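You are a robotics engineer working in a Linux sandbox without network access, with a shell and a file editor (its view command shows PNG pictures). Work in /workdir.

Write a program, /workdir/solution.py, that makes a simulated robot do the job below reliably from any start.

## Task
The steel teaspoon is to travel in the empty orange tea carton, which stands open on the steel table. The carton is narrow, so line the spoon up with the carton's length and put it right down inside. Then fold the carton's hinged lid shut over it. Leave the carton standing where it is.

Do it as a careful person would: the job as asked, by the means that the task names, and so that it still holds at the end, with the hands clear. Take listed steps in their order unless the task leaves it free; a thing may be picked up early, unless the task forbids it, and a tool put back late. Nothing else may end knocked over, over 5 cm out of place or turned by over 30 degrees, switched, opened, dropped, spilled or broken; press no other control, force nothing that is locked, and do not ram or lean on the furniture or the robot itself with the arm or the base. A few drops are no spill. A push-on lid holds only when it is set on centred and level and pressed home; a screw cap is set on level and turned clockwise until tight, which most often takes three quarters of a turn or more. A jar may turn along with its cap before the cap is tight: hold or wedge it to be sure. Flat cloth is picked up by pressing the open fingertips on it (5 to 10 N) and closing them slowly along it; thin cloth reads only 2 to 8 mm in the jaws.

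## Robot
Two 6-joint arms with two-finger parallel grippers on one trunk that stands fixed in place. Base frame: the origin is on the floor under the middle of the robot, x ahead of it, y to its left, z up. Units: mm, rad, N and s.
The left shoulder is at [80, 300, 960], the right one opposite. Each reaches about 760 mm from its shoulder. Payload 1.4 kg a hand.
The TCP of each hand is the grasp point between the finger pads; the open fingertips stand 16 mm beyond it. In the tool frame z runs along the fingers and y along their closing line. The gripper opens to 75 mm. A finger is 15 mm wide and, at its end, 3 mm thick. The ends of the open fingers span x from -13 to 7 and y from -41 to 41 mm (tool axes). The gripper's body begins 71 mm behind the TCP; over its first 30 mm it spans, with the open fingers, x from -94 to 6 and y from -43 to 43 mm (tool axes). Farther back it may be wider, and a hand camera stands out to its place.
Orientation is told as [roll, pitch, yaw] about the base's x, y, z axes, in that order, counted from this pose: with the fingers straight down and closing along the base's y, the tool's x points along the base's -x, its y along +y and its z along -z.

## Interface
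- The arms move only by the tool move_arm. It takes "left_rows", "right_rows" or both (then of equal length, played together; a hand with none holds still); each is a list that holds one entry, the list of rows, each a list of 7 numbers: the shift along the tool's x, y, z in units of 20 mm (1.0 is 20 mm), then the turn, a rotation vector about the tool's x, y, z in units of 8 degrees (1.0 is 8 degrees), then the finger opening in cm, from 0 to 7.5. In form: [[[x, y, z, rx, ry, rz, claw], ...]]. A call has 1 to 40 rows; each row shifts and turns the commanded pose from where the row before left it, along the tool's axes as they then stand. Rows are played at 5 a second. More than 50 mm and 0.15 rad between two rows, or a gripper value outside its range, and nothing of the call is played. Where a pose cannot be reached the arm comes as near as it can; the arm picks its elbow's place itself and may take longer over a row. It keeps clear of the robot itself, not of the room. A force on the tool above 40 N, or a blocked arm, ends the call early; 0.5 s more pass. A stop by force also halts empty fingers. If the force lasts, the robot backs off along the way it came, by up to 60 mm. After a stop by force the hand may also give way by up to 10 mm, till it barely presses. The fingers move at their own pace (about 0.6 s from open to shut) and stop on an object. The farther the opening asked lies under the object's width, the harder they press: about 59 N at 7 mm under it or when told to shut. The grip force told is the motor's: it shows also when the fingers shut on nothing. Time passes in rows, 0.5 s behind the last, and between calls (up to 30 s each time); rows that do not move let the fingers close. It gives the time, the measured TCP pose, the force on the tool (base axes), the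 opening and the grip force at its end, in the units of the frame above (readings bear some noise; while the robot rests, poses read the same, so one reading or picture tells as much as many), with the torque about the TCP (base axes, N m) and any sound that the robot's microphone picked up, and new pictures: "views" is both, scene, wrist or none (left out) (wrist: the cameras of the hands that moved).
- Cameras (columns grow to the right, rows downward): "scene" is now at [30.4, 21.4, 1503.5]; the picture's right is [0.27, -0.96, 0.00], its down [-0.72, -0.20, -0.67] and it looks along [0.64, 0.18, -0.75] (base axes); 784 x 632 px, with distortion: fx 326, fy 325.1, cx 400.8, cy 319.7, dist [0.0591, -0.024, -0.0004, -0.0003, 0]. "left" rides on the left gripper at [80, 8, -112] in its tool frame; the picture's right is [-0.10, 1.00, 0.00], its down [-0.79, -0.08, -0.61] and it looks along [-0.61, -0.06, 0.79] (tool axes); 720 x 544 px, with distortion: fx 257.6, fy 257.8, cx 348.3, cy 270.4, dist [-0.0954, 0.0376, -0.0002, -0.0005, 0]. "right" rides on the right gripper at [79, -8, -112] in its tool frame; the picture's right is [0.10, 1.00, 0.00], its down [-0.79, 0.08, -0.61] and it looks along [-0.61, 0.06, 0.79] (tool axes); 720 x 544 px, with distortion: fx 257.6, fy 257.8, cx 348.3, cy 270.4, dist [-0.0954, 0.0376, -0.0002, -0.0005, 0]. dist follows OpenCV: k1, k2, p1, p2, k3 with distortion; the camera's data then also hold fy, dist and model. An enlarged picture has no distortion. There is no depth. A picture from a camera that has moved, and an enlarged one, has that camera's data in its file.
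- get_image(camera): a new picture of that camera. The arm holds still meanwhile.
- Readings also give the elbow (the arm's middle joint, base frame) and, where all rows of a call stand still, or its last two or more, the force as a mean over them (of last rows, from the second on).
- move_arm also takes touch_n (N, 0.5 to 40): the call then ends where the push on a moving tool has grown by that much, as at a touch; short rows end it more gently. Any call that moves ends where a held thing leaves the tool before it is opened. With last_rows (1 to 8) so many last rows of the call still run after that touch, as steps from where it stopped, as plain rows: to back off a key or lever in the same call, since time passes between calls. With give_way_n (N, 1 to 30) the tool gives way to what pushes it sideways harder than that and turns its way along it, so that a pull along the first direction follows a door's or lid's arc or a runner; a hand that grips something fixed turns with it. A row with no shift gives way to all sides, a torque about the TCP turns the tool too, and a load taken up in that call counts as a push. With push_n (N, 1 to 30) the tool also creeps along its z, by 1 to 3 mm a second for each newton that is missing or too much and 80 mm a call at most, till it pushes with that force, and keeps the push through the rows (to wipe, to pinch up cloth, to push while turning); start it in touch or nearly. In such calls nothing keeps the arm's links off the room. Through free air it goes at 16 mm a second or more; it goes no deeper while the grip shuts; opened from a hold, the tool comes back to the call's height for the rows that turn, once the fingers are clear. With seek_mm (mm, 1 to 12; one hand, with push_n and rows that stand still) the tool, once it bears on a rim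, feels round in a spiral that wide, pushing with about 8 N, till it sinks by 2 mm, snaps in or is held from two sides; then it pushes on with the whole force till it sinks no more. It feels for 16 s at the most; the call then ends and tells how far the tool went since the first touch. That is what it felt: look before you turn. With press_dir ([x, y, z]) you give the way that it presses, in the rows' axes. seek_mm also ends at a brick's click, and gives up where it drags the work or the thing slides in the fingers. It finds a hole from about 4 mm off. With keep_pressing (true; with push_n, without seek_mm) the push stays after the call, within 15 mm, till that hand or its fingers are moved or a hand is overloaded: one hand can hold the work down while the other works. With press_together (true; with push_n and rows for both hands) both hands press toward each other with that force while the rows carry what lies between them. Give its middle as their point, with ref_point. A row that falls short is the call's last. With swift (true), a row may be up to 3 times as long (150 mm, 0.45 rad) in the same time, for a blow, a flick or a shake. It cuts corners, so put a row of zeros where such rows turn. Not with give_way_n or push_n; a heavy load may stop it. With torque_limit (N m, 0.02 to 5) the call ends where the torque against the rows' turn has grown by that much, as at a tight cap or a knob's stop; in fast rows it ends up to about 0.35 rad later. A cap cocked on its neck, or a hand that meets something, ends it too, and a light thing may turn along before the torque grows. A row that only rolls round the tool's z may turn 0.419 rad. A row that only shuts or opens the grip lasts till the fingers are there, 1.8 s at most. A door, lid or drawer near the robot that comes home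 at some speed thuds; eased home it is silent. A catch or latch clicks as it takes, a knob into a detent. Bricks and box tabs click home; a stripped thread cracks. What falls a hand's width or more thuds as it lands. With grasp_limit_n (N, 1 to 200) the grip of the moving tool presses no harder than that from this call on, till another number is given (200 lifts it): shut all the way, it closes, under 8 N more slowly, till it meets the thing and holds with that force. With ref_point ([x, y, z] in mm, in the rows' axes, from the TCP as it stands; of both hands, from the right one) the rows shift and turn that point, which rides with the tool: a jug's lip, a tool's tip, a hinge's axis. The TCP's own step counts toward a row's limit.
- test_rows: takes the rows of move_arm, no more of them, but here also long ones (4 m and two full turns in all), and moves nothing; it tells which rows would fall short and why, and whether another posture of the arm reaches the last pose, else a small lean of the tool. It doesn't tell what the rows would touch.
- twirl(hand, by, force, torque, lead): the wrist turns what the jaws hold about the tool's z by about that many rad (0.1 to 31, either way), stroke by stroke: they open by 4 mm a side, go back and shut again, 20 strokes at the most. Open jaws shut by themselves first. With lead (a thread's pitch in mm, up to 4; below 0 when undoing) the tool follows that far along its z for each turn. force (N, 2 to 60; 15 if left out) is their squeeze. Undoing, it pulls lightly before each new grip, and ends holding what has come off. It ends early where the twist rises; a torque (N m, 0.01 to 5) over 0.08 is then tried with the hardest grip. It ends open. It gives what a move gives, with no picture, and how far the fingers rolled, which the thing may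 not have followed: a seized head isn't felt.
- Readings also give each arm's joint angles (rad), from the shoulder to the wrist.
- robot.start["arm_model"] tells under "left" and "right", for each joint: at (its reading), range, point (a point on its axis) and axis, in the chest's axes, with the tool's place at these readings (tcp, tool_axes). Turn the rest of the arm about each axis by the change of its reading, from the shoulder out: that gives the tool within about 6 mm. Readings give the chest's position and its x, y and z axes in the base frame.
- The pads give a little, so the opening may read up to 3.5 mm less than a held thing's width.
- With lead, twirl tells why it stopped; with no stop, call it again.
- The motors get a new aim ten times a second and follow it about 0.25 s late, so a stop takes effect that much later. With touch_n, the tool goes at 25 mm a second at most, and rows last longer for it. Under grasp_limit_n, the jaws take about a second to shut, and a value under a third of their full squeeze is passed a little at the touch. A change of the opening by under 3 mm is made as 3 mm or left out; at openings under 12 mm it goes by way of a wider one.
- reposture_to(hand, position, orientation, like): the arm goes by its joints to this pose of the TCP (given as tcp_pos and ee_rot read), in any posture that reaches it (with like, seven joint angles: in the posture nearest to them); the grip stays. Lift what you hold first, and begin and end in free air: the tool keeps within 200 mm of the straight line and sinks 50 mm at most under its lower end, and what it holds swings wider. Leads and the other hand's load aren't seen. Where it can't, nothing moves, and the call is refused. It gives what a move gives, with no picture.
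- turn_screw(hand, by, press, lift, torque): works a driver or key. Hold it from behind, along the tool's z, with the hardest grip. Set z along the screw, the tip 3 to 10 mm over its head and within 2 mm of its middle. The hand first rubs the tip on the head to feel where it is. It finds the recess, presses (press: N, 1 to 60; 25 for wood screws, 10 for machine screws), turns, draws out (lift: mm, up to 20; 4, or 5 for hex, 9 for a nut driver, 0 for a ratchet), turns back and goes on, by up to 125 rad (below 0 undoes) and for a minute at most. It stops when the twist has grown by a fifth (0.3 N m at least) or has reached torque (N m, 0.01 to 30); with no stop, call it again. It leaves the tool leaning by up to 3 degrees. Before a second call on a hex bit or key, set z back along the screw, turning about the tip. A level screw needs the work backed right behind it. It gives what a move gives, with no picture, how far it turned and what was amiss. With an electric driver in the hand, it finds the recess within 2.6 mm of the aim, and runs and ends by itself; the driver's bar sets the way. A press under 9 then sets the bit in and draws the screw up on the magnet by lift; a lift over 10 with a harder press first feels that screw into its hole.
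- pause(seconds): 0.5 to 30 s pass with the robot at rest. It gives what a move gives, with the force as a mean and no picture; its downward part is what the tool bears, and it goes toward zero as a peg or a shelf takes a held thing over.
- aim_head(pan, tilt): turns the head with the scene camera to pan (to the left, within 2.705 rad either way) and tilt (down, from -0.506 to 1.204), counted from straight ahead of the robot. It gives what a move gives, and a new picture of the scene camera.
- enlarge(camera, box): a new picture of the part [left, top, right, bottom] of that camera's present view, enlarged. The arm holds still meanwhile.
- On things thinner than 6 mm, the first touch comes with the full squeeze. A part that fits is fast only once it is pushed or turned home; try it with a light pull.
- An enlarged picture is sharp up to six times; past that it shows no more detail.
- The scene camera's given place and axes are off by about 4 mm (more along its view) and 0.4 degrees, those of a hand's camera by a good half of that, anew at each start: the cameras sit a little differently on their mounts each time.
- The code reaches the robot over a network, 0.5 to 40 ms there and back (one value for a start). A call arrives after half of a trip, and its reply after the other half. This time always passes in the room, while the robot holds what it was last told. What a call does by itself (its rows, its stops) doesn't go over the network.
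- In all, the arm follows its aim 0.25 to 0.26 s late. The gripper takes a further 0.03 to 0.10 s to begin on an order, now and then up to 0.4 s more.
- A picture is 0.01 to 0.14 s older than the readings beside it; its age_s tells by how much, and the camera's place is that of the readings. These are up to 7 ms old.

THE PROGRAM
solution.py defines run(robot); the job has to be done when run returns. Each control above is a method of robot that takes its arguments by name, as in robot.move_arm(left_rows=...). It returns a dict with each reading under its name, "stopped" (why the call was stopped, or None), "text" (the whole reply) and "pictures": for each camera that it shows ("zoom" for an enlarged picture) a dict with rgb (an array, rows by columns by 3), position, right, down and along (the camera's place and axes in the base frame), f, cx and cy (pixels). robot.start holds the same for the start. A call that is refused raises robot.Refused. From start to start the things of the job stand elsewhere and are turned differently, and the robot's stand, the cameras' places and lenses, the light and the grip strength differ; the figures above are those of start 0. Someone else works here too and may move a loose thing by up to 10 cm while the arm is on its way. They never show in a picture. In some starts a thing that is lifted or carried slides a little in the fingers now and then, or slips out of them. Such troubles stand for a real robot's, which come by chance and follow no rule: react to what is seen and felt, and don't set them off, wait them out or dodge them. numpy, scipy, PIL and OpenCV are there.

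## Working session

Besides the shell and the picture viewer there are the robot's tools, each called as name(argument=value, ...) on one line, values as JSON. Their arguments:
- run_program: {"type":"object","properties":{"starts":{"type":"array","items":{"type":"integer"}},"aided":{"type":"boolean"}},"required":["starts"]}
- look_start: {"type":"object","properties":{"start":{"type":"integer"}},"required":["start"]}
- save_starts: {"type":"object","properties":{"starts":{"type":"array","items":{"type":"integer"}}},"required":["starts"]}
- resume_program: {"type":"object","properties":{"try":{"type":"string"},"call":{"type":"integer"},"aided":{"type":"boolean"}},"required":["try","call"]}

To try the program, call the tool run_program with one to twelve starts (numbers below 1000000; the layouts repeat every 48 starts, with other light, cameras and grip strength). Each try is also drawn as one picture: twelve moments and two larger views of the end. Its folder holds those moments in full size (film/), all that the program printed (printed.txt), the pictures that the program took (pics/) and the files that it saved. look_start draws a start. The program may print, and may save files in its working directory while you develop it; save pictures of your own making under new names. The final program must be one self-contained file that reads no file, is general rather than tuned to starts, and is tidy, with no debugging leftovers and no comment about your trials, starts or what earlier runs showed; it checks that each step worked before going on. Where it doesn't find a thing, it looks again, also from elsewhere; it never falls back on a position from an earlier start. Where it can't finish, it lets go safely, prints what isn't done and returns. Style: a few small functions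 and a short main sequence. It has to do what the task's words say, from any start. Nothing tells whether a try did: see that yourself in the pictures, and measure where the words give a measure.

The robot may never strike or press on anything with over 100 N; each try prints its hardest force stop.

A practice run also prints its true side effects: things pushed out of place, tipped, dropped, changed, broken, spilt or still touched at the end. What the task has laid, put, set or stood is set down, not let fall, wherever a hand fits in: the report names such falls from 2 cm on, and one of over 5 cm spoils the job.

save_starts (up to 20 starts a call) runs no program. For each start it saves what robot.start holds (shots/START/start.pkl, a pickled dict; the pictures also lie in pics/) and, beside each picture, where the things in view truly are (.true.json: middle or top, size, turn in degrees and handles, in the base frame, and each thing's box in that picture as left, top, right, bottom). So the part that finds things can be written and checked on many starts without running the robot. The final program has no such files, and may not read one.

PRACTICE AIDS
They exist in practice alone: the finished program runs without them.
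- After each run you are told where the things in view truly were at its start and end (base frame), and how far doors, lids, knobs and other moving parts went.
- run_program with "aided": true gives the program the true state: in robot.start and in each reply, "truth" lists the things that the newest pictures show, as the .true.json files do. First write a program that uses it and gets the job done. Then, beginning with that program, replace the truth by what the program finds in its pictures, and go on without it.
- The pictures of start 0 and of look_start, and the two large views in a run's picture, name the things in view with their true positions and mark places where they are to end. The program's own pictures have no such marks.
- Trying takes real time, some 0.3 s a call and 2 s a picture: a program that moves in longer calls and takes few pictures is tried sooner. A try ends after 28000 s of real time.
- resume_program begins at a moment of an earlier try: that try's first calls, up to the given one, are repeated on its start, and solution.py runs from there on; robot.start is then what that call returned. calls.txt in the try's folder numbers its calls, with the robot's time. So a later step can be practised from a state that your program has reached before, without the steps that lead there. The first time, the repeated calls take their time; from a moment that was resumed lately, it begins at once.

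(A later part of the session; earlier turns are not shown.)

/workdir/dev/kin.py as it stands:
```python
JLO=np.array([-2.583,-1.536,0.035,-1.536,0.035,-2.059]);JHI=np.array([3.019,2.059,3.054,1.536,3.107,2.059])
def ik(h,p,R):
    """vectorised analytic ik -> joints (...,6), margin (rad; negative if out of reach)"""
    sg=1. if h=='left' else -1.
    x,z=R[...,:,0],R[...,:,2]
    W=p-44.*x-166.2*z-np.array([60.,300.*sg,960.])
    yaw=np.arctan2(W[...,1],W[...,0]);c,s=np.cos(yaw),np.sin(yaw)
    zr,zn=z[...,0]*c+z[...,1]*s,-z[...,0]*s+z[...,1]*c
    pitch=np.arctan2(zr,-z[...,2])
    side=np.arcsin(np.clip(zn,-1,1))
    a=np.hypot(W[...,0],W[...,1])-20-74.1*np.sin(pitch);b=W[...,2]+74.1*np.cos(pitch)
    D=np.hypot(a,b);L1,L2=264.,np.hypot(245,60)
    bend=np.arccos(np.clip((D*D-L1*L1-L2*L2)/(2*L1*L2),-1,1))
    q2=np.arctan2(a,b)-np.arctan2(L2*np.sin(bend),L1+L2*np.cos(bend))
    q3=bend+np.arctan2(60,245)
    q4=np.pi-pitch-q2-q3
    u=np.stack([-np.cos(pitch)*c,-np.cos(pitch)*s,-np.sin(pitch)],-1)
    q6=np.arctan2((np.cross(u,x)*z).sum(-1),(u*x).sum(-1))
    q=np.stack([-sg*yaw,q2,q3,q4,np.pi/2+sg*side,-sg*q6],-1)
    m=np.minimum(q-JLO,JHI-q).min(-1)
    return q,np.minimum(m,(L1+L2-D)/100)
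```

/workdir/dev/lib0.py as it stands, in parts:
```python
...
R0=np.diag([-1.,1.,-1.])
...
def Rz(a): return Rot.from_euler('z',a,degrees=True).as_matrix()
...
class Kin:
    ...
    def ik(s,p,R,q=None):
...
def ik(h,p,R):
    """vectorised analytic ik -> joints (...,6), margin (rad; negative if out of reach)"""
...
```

run_program(starts=[7], aided=true)

```text
start 7: the program ran to its end; ended at 23 s after 24 calls; force stops 0; side effects: none; picture: runs/006_start7/film.png
truly, at the start (base frame, mm): teaspoon middle [383.0, -135.0, 911.0], turned 59.0 degrees; tea box middle [436.0, 138.0, 954.0], turned -108.0 degrees; tea box lid middle [471.0, 126.0, 1036.0], turned to 105.0 degrees (shut 0.0, open 105.0); red jar lid middle [363.0, 450.0, 907.0], turned -90.0 degrees; can opener head middle [245.0, 693.0, 917.0], slid to -0.0 (shut 0.0, open 100.0)
truly, at the end (base frame, mm): teaspoon middle [383.0, -135.0, 911.0], turned 59.0 degrees; tea box middle [436.0, 138.0, 954.0], turned -108.0 degrees; tea box lid middle [471.0, 126.0, 1036.0], turned to 105.0 degrees (shut 0.0, open 105.0); red jar lid middle [363.0, 450.0, 907.0], turned -90.0 degrees; can opener head middle [245.0, 693.0, 917.0], slid to -0.0 (shut 0.0, open 100.0)
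truly, parts that move: tea box lid turns from 0 (shut) to 105 (open) degrees: 105 at the start, 105 to 105 on the way, 105 at the end; can opener head slides from 0 (shut) to 100 (open) mm: -0 at the start, -0 to -0 on the way, -0 at the end; can opener crank turns from 0 (shut) to 360 (open) degrees: 0 at the start, 0 to 0 on the way, 0 at the end
(array([ 0.41439842,  0.2265106 ,  1.6856267 , -0.34134098,  0.44562084,
        2.2670476 ]), np.float64(-0.20804760169850312))
(array([ 0.49092138,  0.02245643,  1.93850388, -0.39016398,  0.5221438 ,
       -2.44534138]), np.float64(-0.38634137868618623))
(array([ 0.49893824, -0.00200477,  1.71680524, -0.14400415,  0.53016066,
       -0.87454505]), np.float64(0.49516066214303567))
(array([ 0.42037766,  0.21196932,  1.45711827, -0.09829126,  0.45160008,
        0.69625127]), np.float64(0.4166000802808888))
right cmd [ 330. -420. 1060.] err [-0.5 -3.  -0.9] [-0.4  0.2  0.1] F [-0.8, -0.5, 0.7] w 75.0 stop None
right cmd [ 400. -300. 1150.] err [ 1.1  0.  -0.1] [-0.   0.6  0.2] F [2.0, -1.1, 0.4] w 75.0 stop None
right cmd [ 401.6   30.  1220. ] err [ 0.5 -3.4  0.8] [ 0.4 -0.1 -0.5] F [-5.1, -3.2, -4.7] w 0.0 stop None
right cmd [ 401.6   30.  1220. ] err [ 0.6 -3.4  0.9] [ 0.4 -0.1 -0.5] F [-3.5, -2.5, -3.1] w 0.0 stop None
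right cmd [ 401.6   30.  1220. ] err [ 1.8 -4.5  1. ] [ 0.4 -0.1 -0.9] F [0.4, 0.5, -0.1] w 74.3 stop None
right cmd [ 401.6   30.  1220. ] err [ 1.8 -4.5  1. ] [ 0.4 -0.1 -0.9] F [0.1, 0.3, -0.8] w 74.3 stop None
right cmd [ 401.6   30.  1220. ] err [-1.6 -0.4  3.9] [ 0.4 -0.5 -0.2] F [2.9, 2.6, 3.6] w 0.0 stop None
right cmd [ 401.6   30.  1220. ] err [-1.4 -0.3  3.8] [ 0.4 -0.5 -0.2] F [-0.5, 1.8, 1.8] w 0.0 stop None
right cmd [ 401.6   30.  1220. ] err [-1.5 -0.2  3. ] [ 0.2 -0.2 -0.2] F [-1.3, 0.3, -0.5] w 75.0 stop None
right cmd [ 401.6   30.  1220. ] err [-1.5 -0.2  3. ] [ 0.2 -0.2 -0.2] F [-1.0, 0.9, 0.3] w 75.0 stop None
right cmd [ 401.6   30.  1220. ] err [-1.4 -0.3  3.3] [ 0.2 -0.1 -0.3] F [-0.3, -0.1, 0.2] w 0.0 stop None
right cmd [ 401.6   30.  1220. ] err [-1.4 -0.3  3.3] [ 0.2 -0.1 -0.3] F [-0.6, 0.0, 0.7] w 0.0 stop None
right cmd [ 401.6   30.  1220. ] err [-1.4 -0.3  3.3] [ 0.2 -0.1 -0.3] F [-0.7, -0.3, 1.2] w 14.9 stop None
right cmd [ 401.6   30.  1220. ] err [-1.4 -0.3  3.3] [ 0.2 -0.  -0.3] F [-0.5, 0.3, 0.5] w 14.9 stop None
right cmd [ 401.6   30.  1220. ] err [-1.3 -0.3  3.2] [ 0.2 -0.  -0.3] F [-0.3, -0.8, -0.8] w 74.5 stop None
right cmd [ 401.6   30.  1220. ] err [-1.3 -0.3  3.2] [ 0.2 -0.  -0.3] F [-0.7, 0.2, 0.2] w 74.5 stop None
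```

```bash
cd /workdir; ls runs/006_start7 runs/006_start7/pics; cat > mont.py <<'E'
import sys
from PIL import Image, ImageDraw
out=sys.argv[1];cols=int(sys.argv[2]);w=int(sys.argv[3]);fs=sys.argv[4:]
ims=[Image.open(f).convert('RGB') for f in fs]
h=max(int(i.height*w/i.width) for i in ims)
M=Image.new('RGB',(cols*w,((len(ims)+cols-1)//cols)*h))
for k,(i,f) in enumerate(zip(ims,fs)):
    i=i.resize((w,int(i.height*w/i.width)),Image.LANCZOS);ImageDraw.Draw(i).text((4,4),'/'.join(f.split('/')[-3:]),fill=(0,0,255))
    M.paste(i,((k%cols)*w,(k//cols)*h))
M.save(out)
E
python3 mont.py view/a.png 2 784 $(ls runs/006_start7/pics/*zoom.png | head -4)
```

```text
runs/006_start7:
calls.txt
film
film.png
grip.pkl
pics
printed.txt
solution.py

runs/006_start7/pics:
000_left.json
000_left.png
000_right.json
000_right.png
000_scene.json
000_scene.png
001_scene.json
001_scene.png
006_right.json
006_right.png
007_zoom.json
007_zoom.png
009_right.json
009_right.png
010_zoom.json
010_zoom.png
013_right.json
013_right.png
014_zoom.json
014_zoom.png
016_right.json
016_right.png
017_zoom.json
017_zoom.png
020_zoom.json
020_zoom.png
024_zoom.json
024_zoom.png
027_zoom.json
027_zoom.png
```

View /workdir/view/a.png

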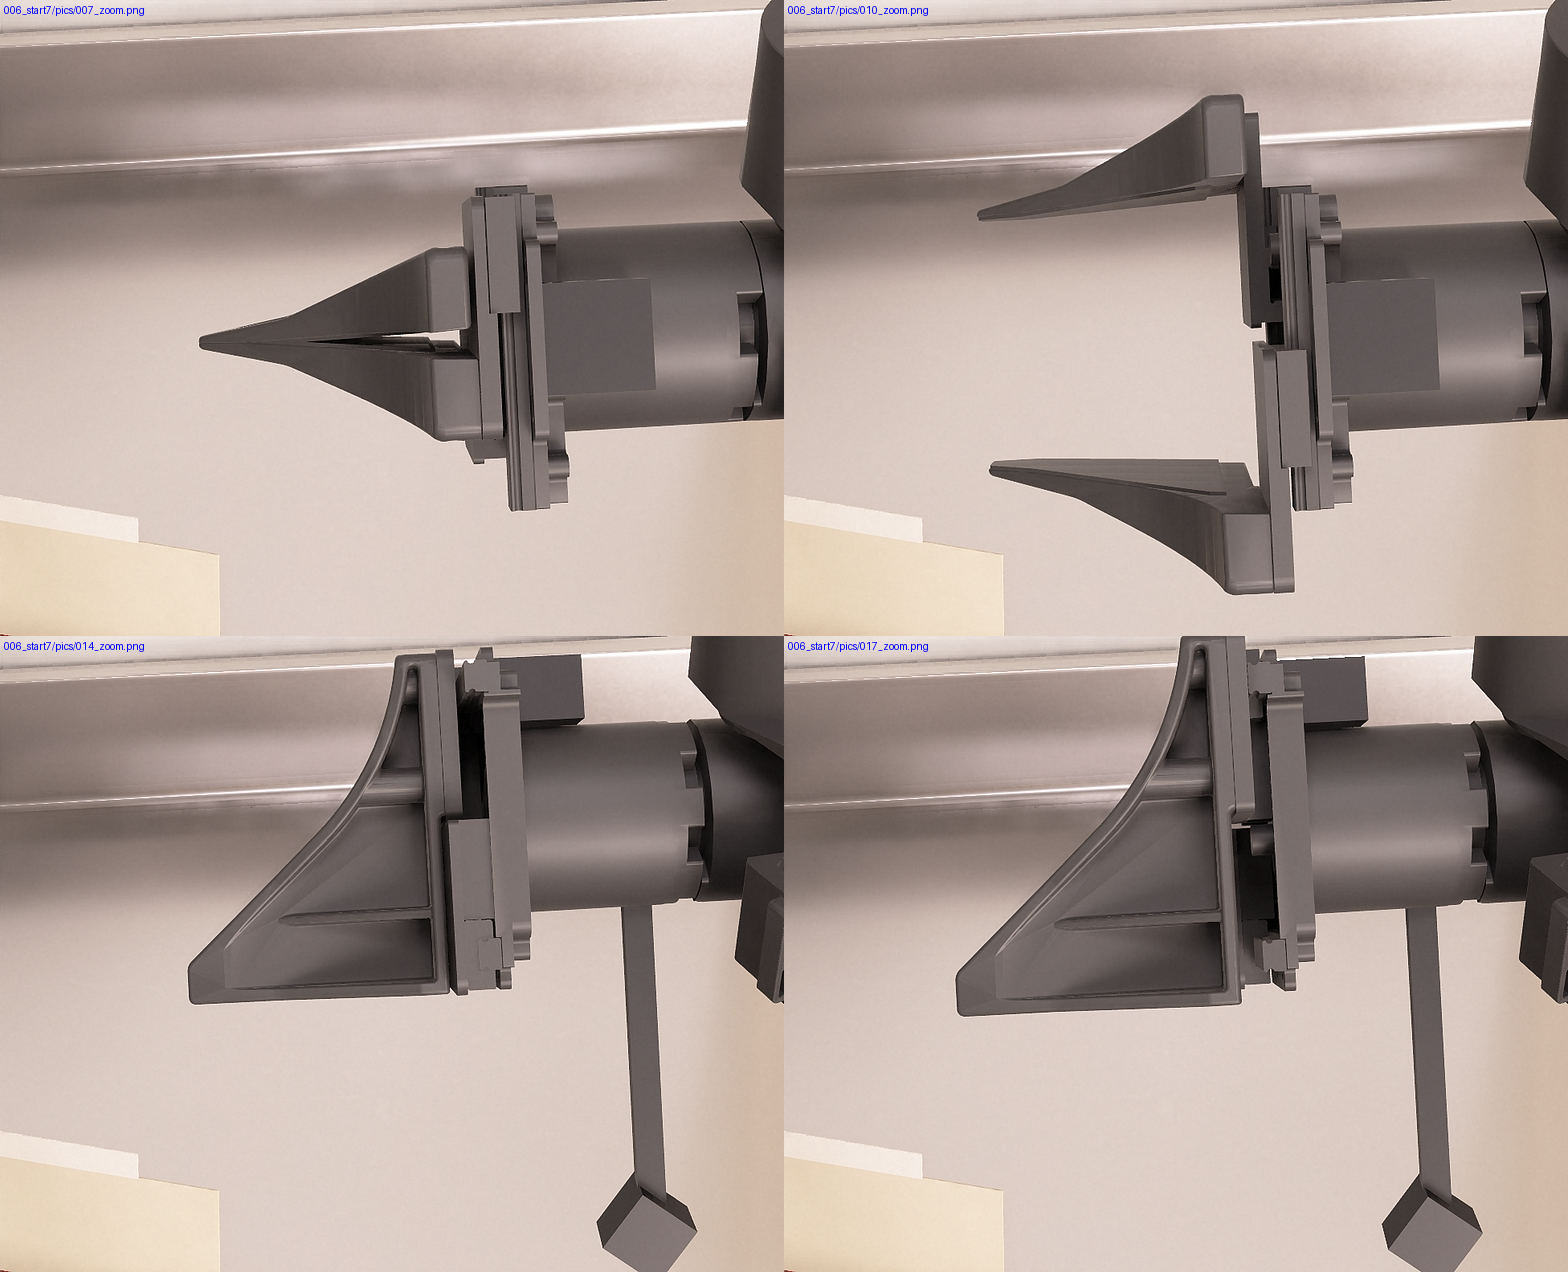

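```bash
cd /workdir; cat > t.py <<'E'
import sys;sys.path.insert(0,'dev')
from lib0 import *
out=pickle.load(open('runs/006_start7/grip.pkl','rb'))
def back(pic,uv,p,R,axis,val):
    d=pic['along']+(uv[0]-pic['cx'])/pic['f']*pic['right']+(uv[1]-pic['cy'])/pic['f']*pic['down']
    o=R.T@(pic['position']-p);d=R.T@d
    return (o+d*(val-o[axis])/d[axis]).round(1)
(p,R),w,_,z=out[0];pic=z['zoom'];print('cam in tool',R.T@(pic['position']-p))
for uv,x in [((199,342),0),((290,315),-18),((290,365),-18),((427,249),-85),((440,440),-85),((467,248),-88),((465,198),-88),((520,195),-88),((510,510),-88),((550,508),-88),((655,280),-88),((655,388),-88),((560,228),-44),((570,428),-44),((760,222),-44)]:
    print(uv,back(pic,uv,p,R,0,x))
(p,R),w,_,z=out[1];pic=z['zoom'];print('open')
for uv,x in [((978,215),0),((990,470),0),((1205,97),-88),((1230,592),-88)]:
    print(uv,back(pic,(uv[0]-784,uv[1]),p,R,0,x))
(p,R),w,_,z=out[2];pic=z['zoom'];print('cam in tool',R.T@(pic['position']-p))
for uv,y in [((190,1002),0),((189,968),0),((270,885),5),((340,810),10),((380,740),15),((397,657),22),((450,650),22),((447,993),22),((460,994),40),((512,988),43),((493,648),43),((582,655),14),((584,720),14),((530,910),0),((690,900),0),((660,722),0),((597,1222),0),((652,1272),0),((697,1232),0),((635,1175),0),((622,906),0),((652,906),0)]:
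    print(uv,back(pic,(uv[0],uv[1]-636),p,R,1,y*np.sign((R.T@(pic['position']-p))[1])))
for o in out[4:]:
    (p,R),w,_,z=o;pic=z['zoom'];print(w,R.T@(pic['position']-p),pic['f'],pic['cx'],pic['cy'])
E
python3 t.py; python3 mont.py view/a.png 3 640 $(ls runs/006_start7/pics/*zoom.png | tail -3)
```

```text
cam in tool [-4.67482879e+02  8.81150121e-02 -4.78596950e+01]
(199, 342) [ 0.   5.4 12.6]
(290, 315) [-18.   -1.8 -16.6]
(290, 365) [-18.   12.8 -16.1]
(427, 249) [-85.  -17.  -56.1]
(440, 440) [-85.   31.  -57.8]
(467, 248) [-88.  -16.8 -66. ]
(465, 198) [-88.  -29.4 -66. ]
(520, 195) [-88.  -29.7 -79.8]
(510, 510) [-88.   48.8 -74.5]
(550, 508) [-88.   48.7 -84.5]
(655, 280) [ -88.    -7.2 -113.2]
(655, 388) [ -88.    19.9 -112.1]
(560, 228) [-44.  -23.5 -94.5]
(570, 428) [-44.   32.4 -95.2]
(760, 222) [ -44.   -23.5 -151.3]
open
(978, 215) [  0.  -32.6  14.4]
(990, 470) [ 0.  45.3 12.4]
(1205, 97) [-88.  -54.6 -54.9]
(1230, 592) [-88.   69.  -57.6]
cam in tool [ -2.22865572 464.22923883 -48.7969969 ]
(190, 1002) [13.3  0.  12. ]
(189, 968) [ 3.  0. 12.]
(270, 885) [-21.1   5.  -13.6]
(340, 810) [-42.6  10.  -35.5]
(380, 740) [-62.6  15.  -48.2]
(397, 657) [-85.9  22.  -54. ]
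(450, 650) [-87.6  22.  -69.6]
(447, 993) [ 12.9  22.  -65. ]
(460, 994) [ 12.7  40.  -68. ]
(512, 988) [ 11.5  43.  -82.4]
(493, 648) [-83.8  43.  -80.7]
(582, 655) [ -86.5   14.  -109.6]
(584, 720) [ -66.9   14.  -109.4]
(530, 910) [-10.8   0.  -92.3]
(690, 900) [ -12.1    0.  -142. ]
(660, 722) [ -67.6    0.  -135. ]
(597, 1222) [  85.1    0.  -109.1]
(652, 1272) [ 101.1    0.  -125.3]
(697, 1232) [  89.7    0.  -139.7]
(635, 1175) [  71.4    0.  -121.3]
(622, 906) [ -11.     0.  -120.7]
(652, 906) [ -10.7    0.  -130.1]
0.0 [  78.55406351   -7.0031095  -111.80552564] 435.9 356.3 165.1
14.9 [  78.55914536   -7.22247024 -111.80266814] 435.9 356.3 165.1
74.5 [  78.54643943   -7.08165869 -111.80593438] 435.9 356.3 165.1
```

View /workdir/view/a.png

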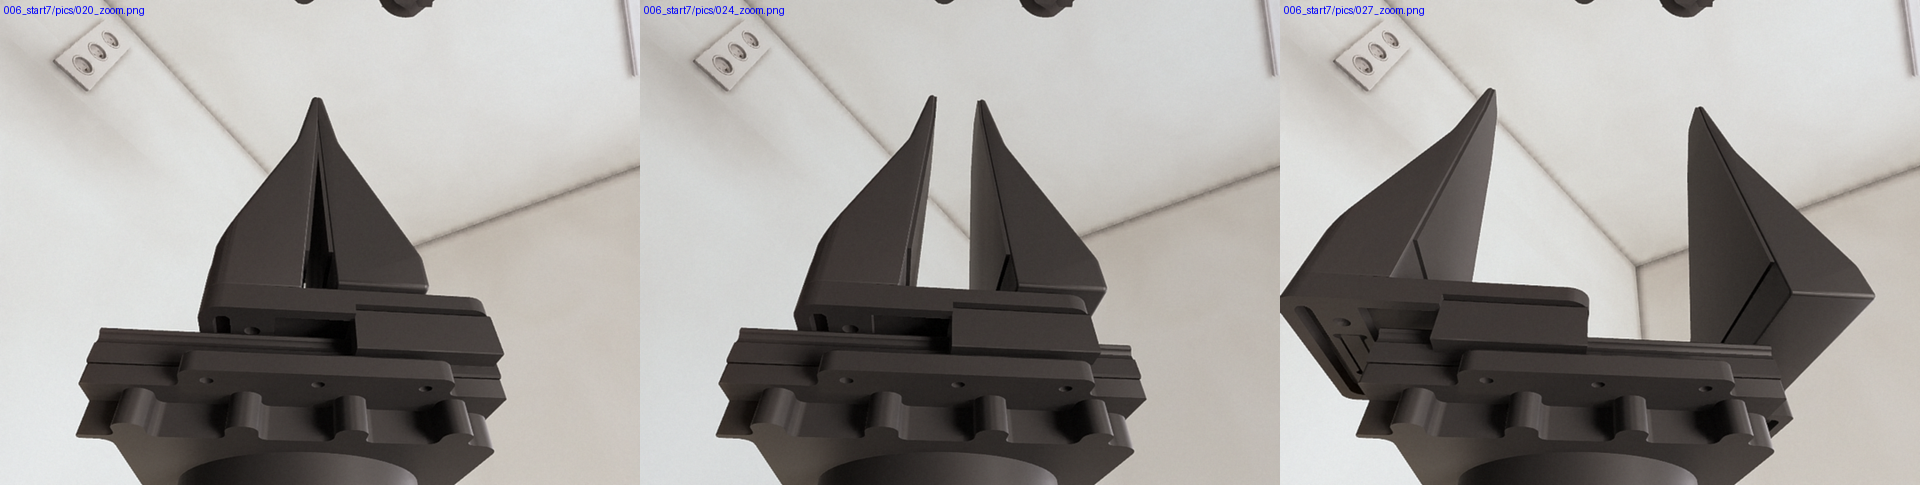

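```bash
cd /workdir; cat > dev/geo0.py <<'E'
from scipy import ndimage
GRID0=np.array([-140.,-100.,-260.]);GS=2.
def hand_sdf(w,side):
    X,Y,Z=np.meshgrid(*[GRID0[i]+GS*np.arange(n) for i,n in enumerate((141,101,161))],indexing='ij')
    zs=[-63,-51,-45,-32,-13,16]
    xmin=np.interp(Z,zs,[-94,-94,-70,-50,-31,-4]);t=np.interp(Z,zs,[24,24,21,15.5,7.5,2.5])
    S=(Z<=16)&(Z>=-63)&(X<=6)&(X>=xmin)&(np.abs(Y)<=w/2+t)
    S|=(Z<=-62)&(Z>=-72)&(X<=6)&(X>=-94)&(np.abs(Y)<=max(38-w/2,24+w/2))
    S|=(Z<=-71)&(Z>=-90)&(X<=6)&(X>=-94)&(np.abs(Y)<=43)
    S|=(Z<=-90)&(np.hypot(X+44,Y)<=np.where(Z>-145,30,42))
    S|=(Z<=-90)&(Z>=-110)&(X>=-94)&(X<-60)&(np.abs(Y)<=15)
    S|=(Z<=-114)&(Z>=-130)&(X>=-20)&(X<80)&(np.abs(Y-8*side)<=7)
    S|=np.sqrt((X-84)**2+(Y-8*side)**2+(Z+120)**2)<=19
    return (GS*(ndimage.distance_transform_edt(~S)-ndimage.distance_transform_edt(S))-np.where(S,-1,1)*GS/2).astype(np.float32)
def seg(a,b,d=5.):
    a,b=np.array(a,float),np.array(b,float);n=int(np.ceil(np.linalg.norm(b-a)/d))+1
    return a+(b-a)*np.linspace(0,1,n)[:,None]
def box_points(ang=105.):
    P=[]
    for z,d in ((100,4),(85,10),(65,15),(40,15)):
        for s in (-1,1):
            P+=[seg((-75,29*s,z),(75,29*s,z),d),seg((75*s,-29,z),(75*s,29,z),d)]
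    u=np.array([0,-np.cos(np.radians(ang)),np.sin(np.radians(ang))]);o=np.array([0,29,101.]);ex=np.array([1.,0,0])
    for l,hw,d in ((12,75,10),(24,75,10),(36,75,10),(48,75,10),(58,75,5),(70,38,5)):
        P.append(seg(o+u*l-ex*hw,o+u*l+ex*hw,d))
    for s in (-1,1):P.append(seg(o+ex*75*s,o+ex*75*s+u*58,5))
    return np.vstack(P)
def clearance(sdf,p,R,pts):
    L=np.einsum('mni,mij->mnj',(pts[None]-p[:,None]).astype(np.float32),R.astype(np.float32))
    I=(L-GRID0.astype(np.float32))/GS
    return ndimage.map_coordinates(sdf,I.reshape(-1,3).T,order=1,mode='nearest').reshape(len(p),-1).min(1)
E
cat > search0.py <<'E'
import sys,json,time;sys.path.insert(0,'dev')
from lib0 import *
exec(open('dev/geo0.py').read())
def layout(s):
    th={}
    for t in json.load(open(f'shots/{s}/pics/000_scene.true.json'))['things']: th[t['name']]=t
    return th['teaspoon'],th['tea box']
SDF={'left':hand_sdf(15,1),'right':hand_sdf(15,-1)};BP=box_points()
def E(ax,a): return Rot.from_euler(ax,np.atleast_1d(a)[:,None],degrees=True).as_matrix()
def place(X,e,side):
    s,phi,al,be,ro,xt,yt,gap=X.T
    S=E('z',be+(0 if e>0 else 180))@E('y',al)@E('x',ro)
    tip=np.stack([e*xt,yt,gap+1+8*np.cos(np.radians(al))**2],1)
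    G=E('y',phi)@(R0 if side>0 else Rz(180)@R0)
    grip=tip+S[:,:,0]*(s-70)[:,None]
    R=S@G
    p=grip-R[:,:,2]*11-R[:,:,0]*0
    com=tip+S[:,:,0]*(-60);end=tip-S[:,:,0]*140
    return p,R,com,end
def search(h,b,lo,hi,rng,e,side):
    B=Rz(b['yaw']);o=np.array([*b['centre'][:2],904.])
    def cost(X):
        p,R,com,end=place(X,e,side)
        q,m=ik(h,p@B.T+o,B@R)
        c=clearance(SDF[h],p,R,BP)
        ec=np.minimum(74-np.abs(end[:,0]),22-np.abs(end[:,1]))
        return com[:,2]-7+10*np.maximum(0,4-c)+500*np.maximum(0,0.05-m)+5*np.maximum(0,3-ec)+0.5*X[:,7],c,m
    X=rng.uniform(lo,hi,(600,8))
    for it in range(14):
        C=cost(X)[0];i=np.argsort(C)[:25];El=X[i]
        X=np.vstack([El,np.clip(El[rng.integers(0,10,150)]+0.8*(El[rng.integers(0,25,150)]-El[rng.integers(0,25,150)]),lo,hi)])
    C,c,m=cost(X);i=np.argmin(C)
    return C[i],X[i],c[i],m[i]
if __name__=='__main__':
  rng=np.random.default_rng(0)
  for s in range(int(sys.argv[1]),48,2):
    sp,b=layout(s);txt=f'{s:2d} '
    for name,ph in (('table',40),('free',130)):
        best=[]
        for h in ('left','right'):
            res=[]
            for e in (1,-1):
                for side in (1,-1):
                    lo=np.array([-62,-ph,0,-12,-80,55,-10,0.]);hi=np.array([10,ph,75,12,80,70,10,50.])
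                    res.append((*search(h,b,lo,hi,rng,e,side),e,side))
            r=min(res,key=lambda r:r[0])
            txt+=f'| {name} {h[0]} {r[0]:4.0f} e{r[4]:+d} sd{r[5]:+d} s{r[1][0]:4.0f} ph{r[1][1]:4.0f} al{r[1][2]:3.0f} ro{r[1][4]:4.0f} g{r[1][7]:3.0f}'
    print(txt,flush=True)
E
cat dev/base.py dev/kin.py > dev/lib0.py; (OMP_NUM_THREADS=1 python3 search0.py 0 > s0.txt &  OMP_NUM_THREADS=1 python3 search0.py 1 > s1.txt; wait); cat s0.txt s1.txt | sort -n
```

```text
 0 | table l    2 e+1 sd+1 s   9 ph -13 al  0 ro -80 g  0| table r    2 e+1 sd+1 s -33 ph -31 al  0 ro -71 g  0| free l    2 e+1 sd+1 s -49 ph 130 al  0 ro  80 g  0| free r    2 e+1 sd+1 s  10 ph  -5 al  0 ro -80 g  0
 1 | table l    2 e+1 sd+1 s  10 ph  -4 al  0 ro -80 g  0| table r    2 e+1 sd-1 s -62 ph -33 al  0 ro -80 g  0| free l    2 e+1 sd+1 s -46 ph -77 al  0 ro -80 g  0| free r    2 e+1 sd+1 s -21 ph-130 al  0 ro  80 g  0
 2 | table l    2 e+1 sd+1 s -62 ph  -3 al  0 ro  80 g  0| table r    2 e-1 sd+1 s -24 ph -40 al  0 ro -80 g  0| free l    2 e+1 sd+1 s -37 ph 107 al  0 ro -60 g  0| free r    2 e+1 sd+1 s  10 ph 116 al  0 ro -80 g  0
 3 | table l    2 e+1 sd-1 s -42 ph -16 al  0 ro -80 g  0| table r    2 e+1 sd-1 s -59 ph -40 al  0 ro -80 g  0| free l    2 e+1 sd+1 s -62 ph-130 al  0 ro  80 g  0| free r    2 e+1 sd-1 s -62 ph-113 al  0 ro  80 g  0
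 4 | table l    2 e+1 sd+1 s   9 ph  15 al  0 ro -79 g  0| table r    2 e+1 sd+1 s   9 ph  10 al  0 ro -80 g  0| free l    2 e+1 sd+1 s -53 ph 130 al  0 ro  80 g  0| free r    2 e+1 sd+1 s  10 ph 130 al  0 ro  80 g  0
 5 | table l    2 e+1 sd+1 s  -5 ph -34 al  0 ro  80 g  0| table r    2 e-1 sd+1 s -29 ph -40 al  0 ro -80 g  0| free l    2 e-1 sd-1 s -62 ph -53 al  0 ro -62 g  0| free r    2 e+1 sd+1 s  10 ph 122 al  0 ro -80 g  0
 6 | table l    2 e+1 sd+1 s -62 ph   6 al  0 ro -80 g  0| table r    2 e+1 sd+1 s -43 ph  -4 al  0 ro -73 g  0| free l    2 e+1 sd-1 s  10 ph  31 al  0 ro -80 g  0| free r    2 e+1 sd+1 s -62 ph -25 al  0 ro -80 g  0
 7 | table l   24 e-1 sd+1 s -62 ph -31 al 23 ro -11 g  0| table r    2 e+1 sd+1 s -15 ph  11 al  0 ro  80 g  0| free l    2 e-1 sd-1 s -54 ph -21 al  0 ro -71 g  0| free r    2 e+1 sd+1 s -62 ph 130 al  0 ro -80 g  0
 8 | table l    2 e+1 sd+1 s -62 ph -11 al  0 ro -68 g  0| table r    2 e+1 sd+1 s -60 ph -29 al  0 ro -80 g  0| free l    2 e+1 sd+1 s -20 ph -10 al  0 ro -78 g  0| free r    2 e+1 sd+1 s -52 ph -69 al  0 ro  80 g  0
 9 | table l    2 e+1 sd-1 s -62 ph   3 al  0 ro  80 g  0| table r    2 e+1 sd+1 s   7 ph  13 al  0 ro  80 g  0| free l    2 e+1 sd+1 s -62 ph  -5 al  0 ro  80 g  0| free r    2 e+1 sd+1 s -52 ph 130 al  0 ro -77 g  0
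10 | table l    2 e+1 sd+1 s  10 ph -23 al  0 ro -75 g  0| table r    2 e+1 sd+1 s  -7 ph -25 al  0 ro -77 g  0| free l    2 e+1 sd+1 s -56 ph -22 al  0 ro -80 g  0| free r    2 e-1 sd+1 s -62 ph 127 al  0 ro -80 g  0
11 | table l    2 e-1 sd+1 s -62 ph -14 al  0 ro  74 g  0| table r    2 e+1 sd+1 s -62 ph -37 al  0 ro -79 g  0| free l    2 e+1 sd+1 s  10 ph -11 al  0 ro -80 g  0| free r    2 e+1 sd+1 s -23 ph -34 al  0 ro -80 g  0
12 | table l    2 e+1 sd+1 s -62 ph  -8 al  0 ro -80 g  0| table r    2 e+1 sd+1 s  -8 ph -19 al  0 ro  80 g  0| free l    2 e+1 sd+1 s -62 ph  13 al  0 ro -80 g  0| free r    2 e-1 sd+1 s -58 ph 130 al  0 ro -79 g  0
13 | table l    2 e-1 sd+1 s  -8 ph -13 al  0 ro -74 g  0| table r    2 e+1 sd+1 s   5 ph -17 al  0 ro  80 g  0| free l    2 e-1 sd+1 s -34 ph -23 al  0 ro -80 g  0| free r    2 e+1 sd+1 s -40 ph   3 al  0 ro  77 g  0
14 | table l    2 e-1 sd+1 s -62 ph   2 al  0 ro -80 g  0| table r    2 e+1 sd+1 s  10 ph  10 al  0 ro  80 g  0| free l    2 e+1 sd+1 s -31 ph  -3 al  0 ro  80 g  0| free r    2 e+1 sd+1 s   6 ph   9 al  0 ro  80 g  0
15 | table l    2 e+1 sd+1 s  10 ph  10 al  0 ro  79 g  0| table r    2 e+1 sd+1 s -12 ph  10 al  0 ro -72 g  0| free l    2 e+1 sd+1 s -23 ph  16 al  0 ro  80 g  0| free r    2 e+1 sd+1 s -11 ph 130 al  0 ro  79 g  0
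16 | table l    2 e+1 sd+1 s  -7 ph  13 al  0 ro  80 g  0| table r    2 e-1 sd+1 s  10 ph -18 al  0 ro  72 g  0| free l   32 e+1 sd-1 s -62 ph   2 al 31 ro  12 g  1| free r    2 e+1 sd+1 s -49 ph 130 al  0 ro  80 g  0
17 | table l    2 e-1 sd+1 s -57 ph -39 al  0 ro  80 g  0| table r    2 e+1 sd+1 s   3 ph  -3 al  0 ro -80 g  0| free l    2 e+1 sd+1 s   1 ph 119 al  0 ro  80 g  0| free r    2 e+1 sd+1 s  10 ph 130 al  0 ro  80 g  0
18 | table l    2 e-1 sd+1 s  10 ph  11 al  0 ro -80 g  0| table r    2 e+1 sd+1 s -52 ph -25 al  0 ro  80 g  0| free l   33 e-1 sd-1 s -62 ph   8 al 31 ro  -7 g  2| free r    2 e+1 sd+1 s  10 ph  -5 al  0 ro  80 g  0
19 | table l   32 e+1 sd-1 s -62 ph   6 al 30 ro  14 g  1| table r    2 e+1 sd+1 s -18 ph  14 al  0 ro -80 g  0| free l    2 e+1 sd+1 s  10 ph 104 al  0 ro  73 g  0| free r    2 e+1 sd+1 s -28 ph 100 al  0 ro  66 g  0
20 | table l    2 e+1 sd+1 s -41 ph  -3 al  0 ro -80 g  0| table r    2 e+1 sd+1 s  10 ph -31 al  0 ro  80 g  0| free l    2 e+1 sd-1 s -62 ph -70 al  0 ro -74 g  0| free r    2 e+1 sd+1 s -62 ph -74 al  0 ro  61 g  0
21 | table l    2 e+1 sd+1 s  10 ph  18 al  0 ro -80 g  0| table r    2 e+1 sd+1 s  10 ph  -7 al  0 ro -73 g  0| free l    2 e+1 sd+1 s  10 ph 130 al  0 ro  80 g  0| free r    2 e+1 sd+1 s -22 ph 115 al  0 ro  80 g  0
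22 | table l    2 e+1 sd+1 s   5 ph   8 al  0 ro  80 g  0| table r    2 e+1 sd+1 s -36 ph -23 al  0 ro  70 g  0| free l    2 e+1 sd+1 s -62 ph -94 al  0 ro -80 g  0| free r    2 e+1 sd+1 s -10 ph 130 al  0 ro -71 g  0
23 | table l    2 e+1 sd+1 s -21 ph  -9 al  0 ro  80 g  0| table r    2 e-1 sd-1 s -61 ph -40 al  0 ro  80 g  0| free l    2 e+1 sd+1 s  -4 ph  95 al  0 ro  70 g  0| free r    2 e+1 sd+1 s  -3 ph 121 al  0 ro  80 g  0
24 | table l    2 e-1 sd+1 s  10 ph  -7 al  0 ro  80 g  0| table r    2 e+1 sd+1 s -20 ph   1 al  0 ro -80 g  0| free l    2 e+1 sd+1 s  10 ph 114 al  0 ro -80 g  0| free r    2 e+1 sd+1 s -20 ph  -5 al  0 ro -80 g  0
25 | table l    2 e-1 sd+1 s  10 ph -40 al  0 ro  80 g  0| table r    2 e+1 sd+1 s  10 ph -40 al  0 ro -80 g  0| free l    2 e+1 sd+1 s   3 ph 115 al  0 ro -80 g  0| free r    2 e+1 sd+1 s   1 ph 130 al  0 ro  80 g  0
26 | table l    2 e-1 sd+1 s -39 ph  13 al  0 ro -77 g  0| table r    2 e+1 sd+1 s -62 ph  17 al  0 ro  80 g  0| free l    2 e-1 sd-1 s -10 ph  21 al  0 ro -80 g  0| free r    2 e+1 sd+1 s  10 ph  10 al  0 ro  80 g  0
27 | table l    2 e+1 sd+1 s -62 ph   0 al  0 ro  78 g  0| table r    2 e-1 sd+1 s  10 ph -40 al  0 ro  79 g  0| free l    2 e-1 sd-1 s -31 ph -10 al  0 ro -80 g  0| free r    2 e+1 sd+1 s -22 ph 120 al  0 ro -80 g  0
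28 | table l    2 e+1 sd-1 s -59 ph -40 al  0 ro  80 g  0| table r    2 e+1 sd+1 s -62 ph -10 al  0 ro  80 g  0| free l    2 e+1 sd+1 s -62 ph -86 al  0 ro  80 g  0| free r    2 e+1 sd+1 s -40 ph -54 al  0 ro  80 g  0
29 | table l    2 e+1 sd+1 s   6 ph   9 al  0 ro  76 g  0| table r    3 e+1 sd+1 s -16 ph -20 al  0 ro  80 g  0| free l    2 e+1 sd-1 s -57 ph -53 al  0 ro  27 g  0| free r    2 e+1 sd+1 s   8 ph  97 al  0 ro  73 g  0
30 | table l    2 e+1 sd+1 s  10 ph -10 al  0 ro -80 g  0| table r    2 e+1 sd+1 s -17 ph -39 al  0 ro -80 g  0| free l    2 e+1 sd+1 s -55 ph   1 al  0 ro -80 g  0| free r    2 e+1 sd+1 s -62 ph -85 al  0 ro -72 g  0
31 | table l   26 e-1 sd+1 s -62 ph -40 al 25 ro -10 g  0| table r    2 e-1 sd+1 s  -1 ph -38 al  0 ro -80 g  0| free l   31 e+1 sd+1 s -62 ph -20 al 31 ro  11 g  0| free r    2 e+1 sd+1 s -62 ph 118 al  0 ro -80 g  0
32 | table l    2 e+1 sd+1 s  10 ph -40 al  0 ro  80 g  0| table r    2 e-1 sd+1 s -43 ph -38 al  0 ro -80 g  0| free l    2 e+1 sd-1 s -44 ph   6 al  0 ro  80 g  0| free r    2 e+1 sd+1 s -62 ph 130 al  0 ro -80 g  0
33 | table l    2 e+1 sd+1 s -48 ph -21 al  0 ro -80 g  0| table r    2 e+1 sd+1 s -51 ph -21 al  0 ro  71 g  0| free l    2 e+1 sd+1 s -42 ph -71 al  0 ro  80 g  0| free r    2 e+1 sd+1 s -62 ph -85 al  0 ro  80 g  0
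34 | table l    2 e+1 sd+1 s -61 ph -19 al  0 ro -80 g  0| table r    2 e+1 sd+1 s -62 ph -33 al  0 ro -80 g  0| free l    2 e+1 sd+1 s  10 ph  -8 al  0 ro -80 g  0| free r    2 e+1 sd+1 s -62 ph -88 al  0 ro -80 g  0
35 | table l    2 e-1 sd-1 s -59 ph -39 al  0 ro -63 g  0| table r    2 e-1 sd+1 s -62 ph -28 al  0 ro  79 g  0| free l    2 e-1 sd-1 s -62 ph -21 al  0 ro -80 g  0| free r    2 e+1 sd+1 s -62 ph 130 al  0 ro  80 g  0
36 | table l    2 e+1 sd+1 s -57 ph  -2 al  0 ro  67 g  0| table r    2 e+1 sd+1 s -17 ph   3 al  0 ro  78 g  0| free l   14 e-1 sd+1 s -62 ph 130 al  0 ro  80 g  0| free r    2 e+1 sd+1 s -29 ph 130 al  0 ro -80 g  0
37 | table l    2 e+1 sd+1 s  10 ph -24 al  0 ro -80 g  0| table r    2 e+1 sd+1 s  -5 ph -15 al  0 ro  76 g  0| free l    2 e+1 sd-1 s -48 ph -61 al  0 ro -68 g  0| free r    2 e+1 sd+1 s -62 ph -94 al  0 ro -37 g  0
38 | table l    2 e-1 sd+1 s -31 ph  -9 al  0 ro  78 g  0| table r    2 e+1 sd+1 s  10 ph   0 al  0 ro -78 g  0| free l    2 e-1 sd-1 s -59 ph -63 al  0 ro -26 g  0| free r    2 e+1 sd+1 s -62 ph -15 al  0 ro -73 g  0
39 | table l    2 e+1 sd+1 s -41 ph  12 al  0 ro  80 g  0| table r    2 e+1 sd+1 s  -7 ph  -8 al  0 ro  80 g  0| free l    2 e+1 sd+1 s -62 ph-105 al  0 ro -58 g  0| free r    2 e+1 sd+1 s   1 ph 130 al  0 ro -80 g  0
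40 | table l    2 e-1 sd+1 s -35 ph  -6 al  0 ro -74 g  0| table r    2 e-1 sd+1 s -61 ph -32 al  0 ro  63 g  0| free l    2 e-1 sd-1 s -62 ph -39 al  0 ro -64 g  0| free r    2 e+1 sd-1 s  10 ph 130 al  0 ro  67 g  0
41 | table l    2 e+1 sd-1 s -62 ph  40 al  0 ro -80 g  0| table r    2 e+1 sd+1 s -62 ph -40 al  0 ro -80 g  0| free l    2 e+1 sd+1 s   8 ph  91 al  0 ro -67 g  0| free r    2 e+1 sd+1 s -56 ph-108 al  0 ro  80 g  0
42 | table l    2 e+1 sd+1 s -23 ph -32 al  0 ro -78 g  0| table r    2 e+1 sd+1 s -38 ph  -7 al  0 ro -80 g  0| free l    2 e+1 sd+1 s   6 ph -30 al  0 ro -80 g  0| free r    2 e+1 sd+1 s -26 ph -42 al  0 ro -77 g  0
43 | table l    2 e+1 sd+1 s -60 ph -33 al  0 ro -80 g  0| table r    2 e-1 sd+1 s  10 ph -15 al  0 ro -80 g  0| free l    2 e-1 sd+1 s -48 ph 125 al  0 ro  80 g  0| free r    2 e+1 sd+1 s -62 ph -92 al  0 ro -46 g  0
44 | table l    2 e+1 sd+1 s -32 ph  17 al  0 ro  79 g  0| table r    2 e+1 sd+1 s  10 ph   3 al  0 ro -80 g  0| free l    2 e+1 sd+1 s -62 ph 130 al  0 ro -80 g  0| free r    2 e+1 sd+1 s -32 ph 130 al  0 ro  80 g  0
45 | table l    2 e-1 sd+1 s -46 ph -11 al  0 ro -80 g  0| table r    2 e+1 sd+1 s  -0 ph  -5 al  0 ro  80 g  0| free l    2 e-1 sd+1 s   4 ph  12 al  0 ro -80 g  0| free r    2 e+1 sd+1 s  10 ph 130 al  0 ro -80 g  0
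46 | table l    2 e+1 sd+1 s  10 ph -12 al  0 ro  80 g  0| table r    2 e-1 sd-1 s -62 ph -32 al  0 ro -80 g  0| free l    2 e+1 sd+1 s -28 ph   4 al  0 ro  80 g  0| free r    2 e+1 sd+1 s   9 ph 130 al  0 ro -80 g  0
47 | table l    2 e+1 sd+1 s -23 ph  -5 al  0 ro  73 g  0| table r    2 e+1 sd+1 s -34 ph  -9 al  0 ro  80 g  0| free l    2 e+1 sd+1 s -50 ph -37 al  0 ro  80 g  0| free r    2 e+1 sd+1 s -11 ph   9 al  0 ro  80 g  0
```

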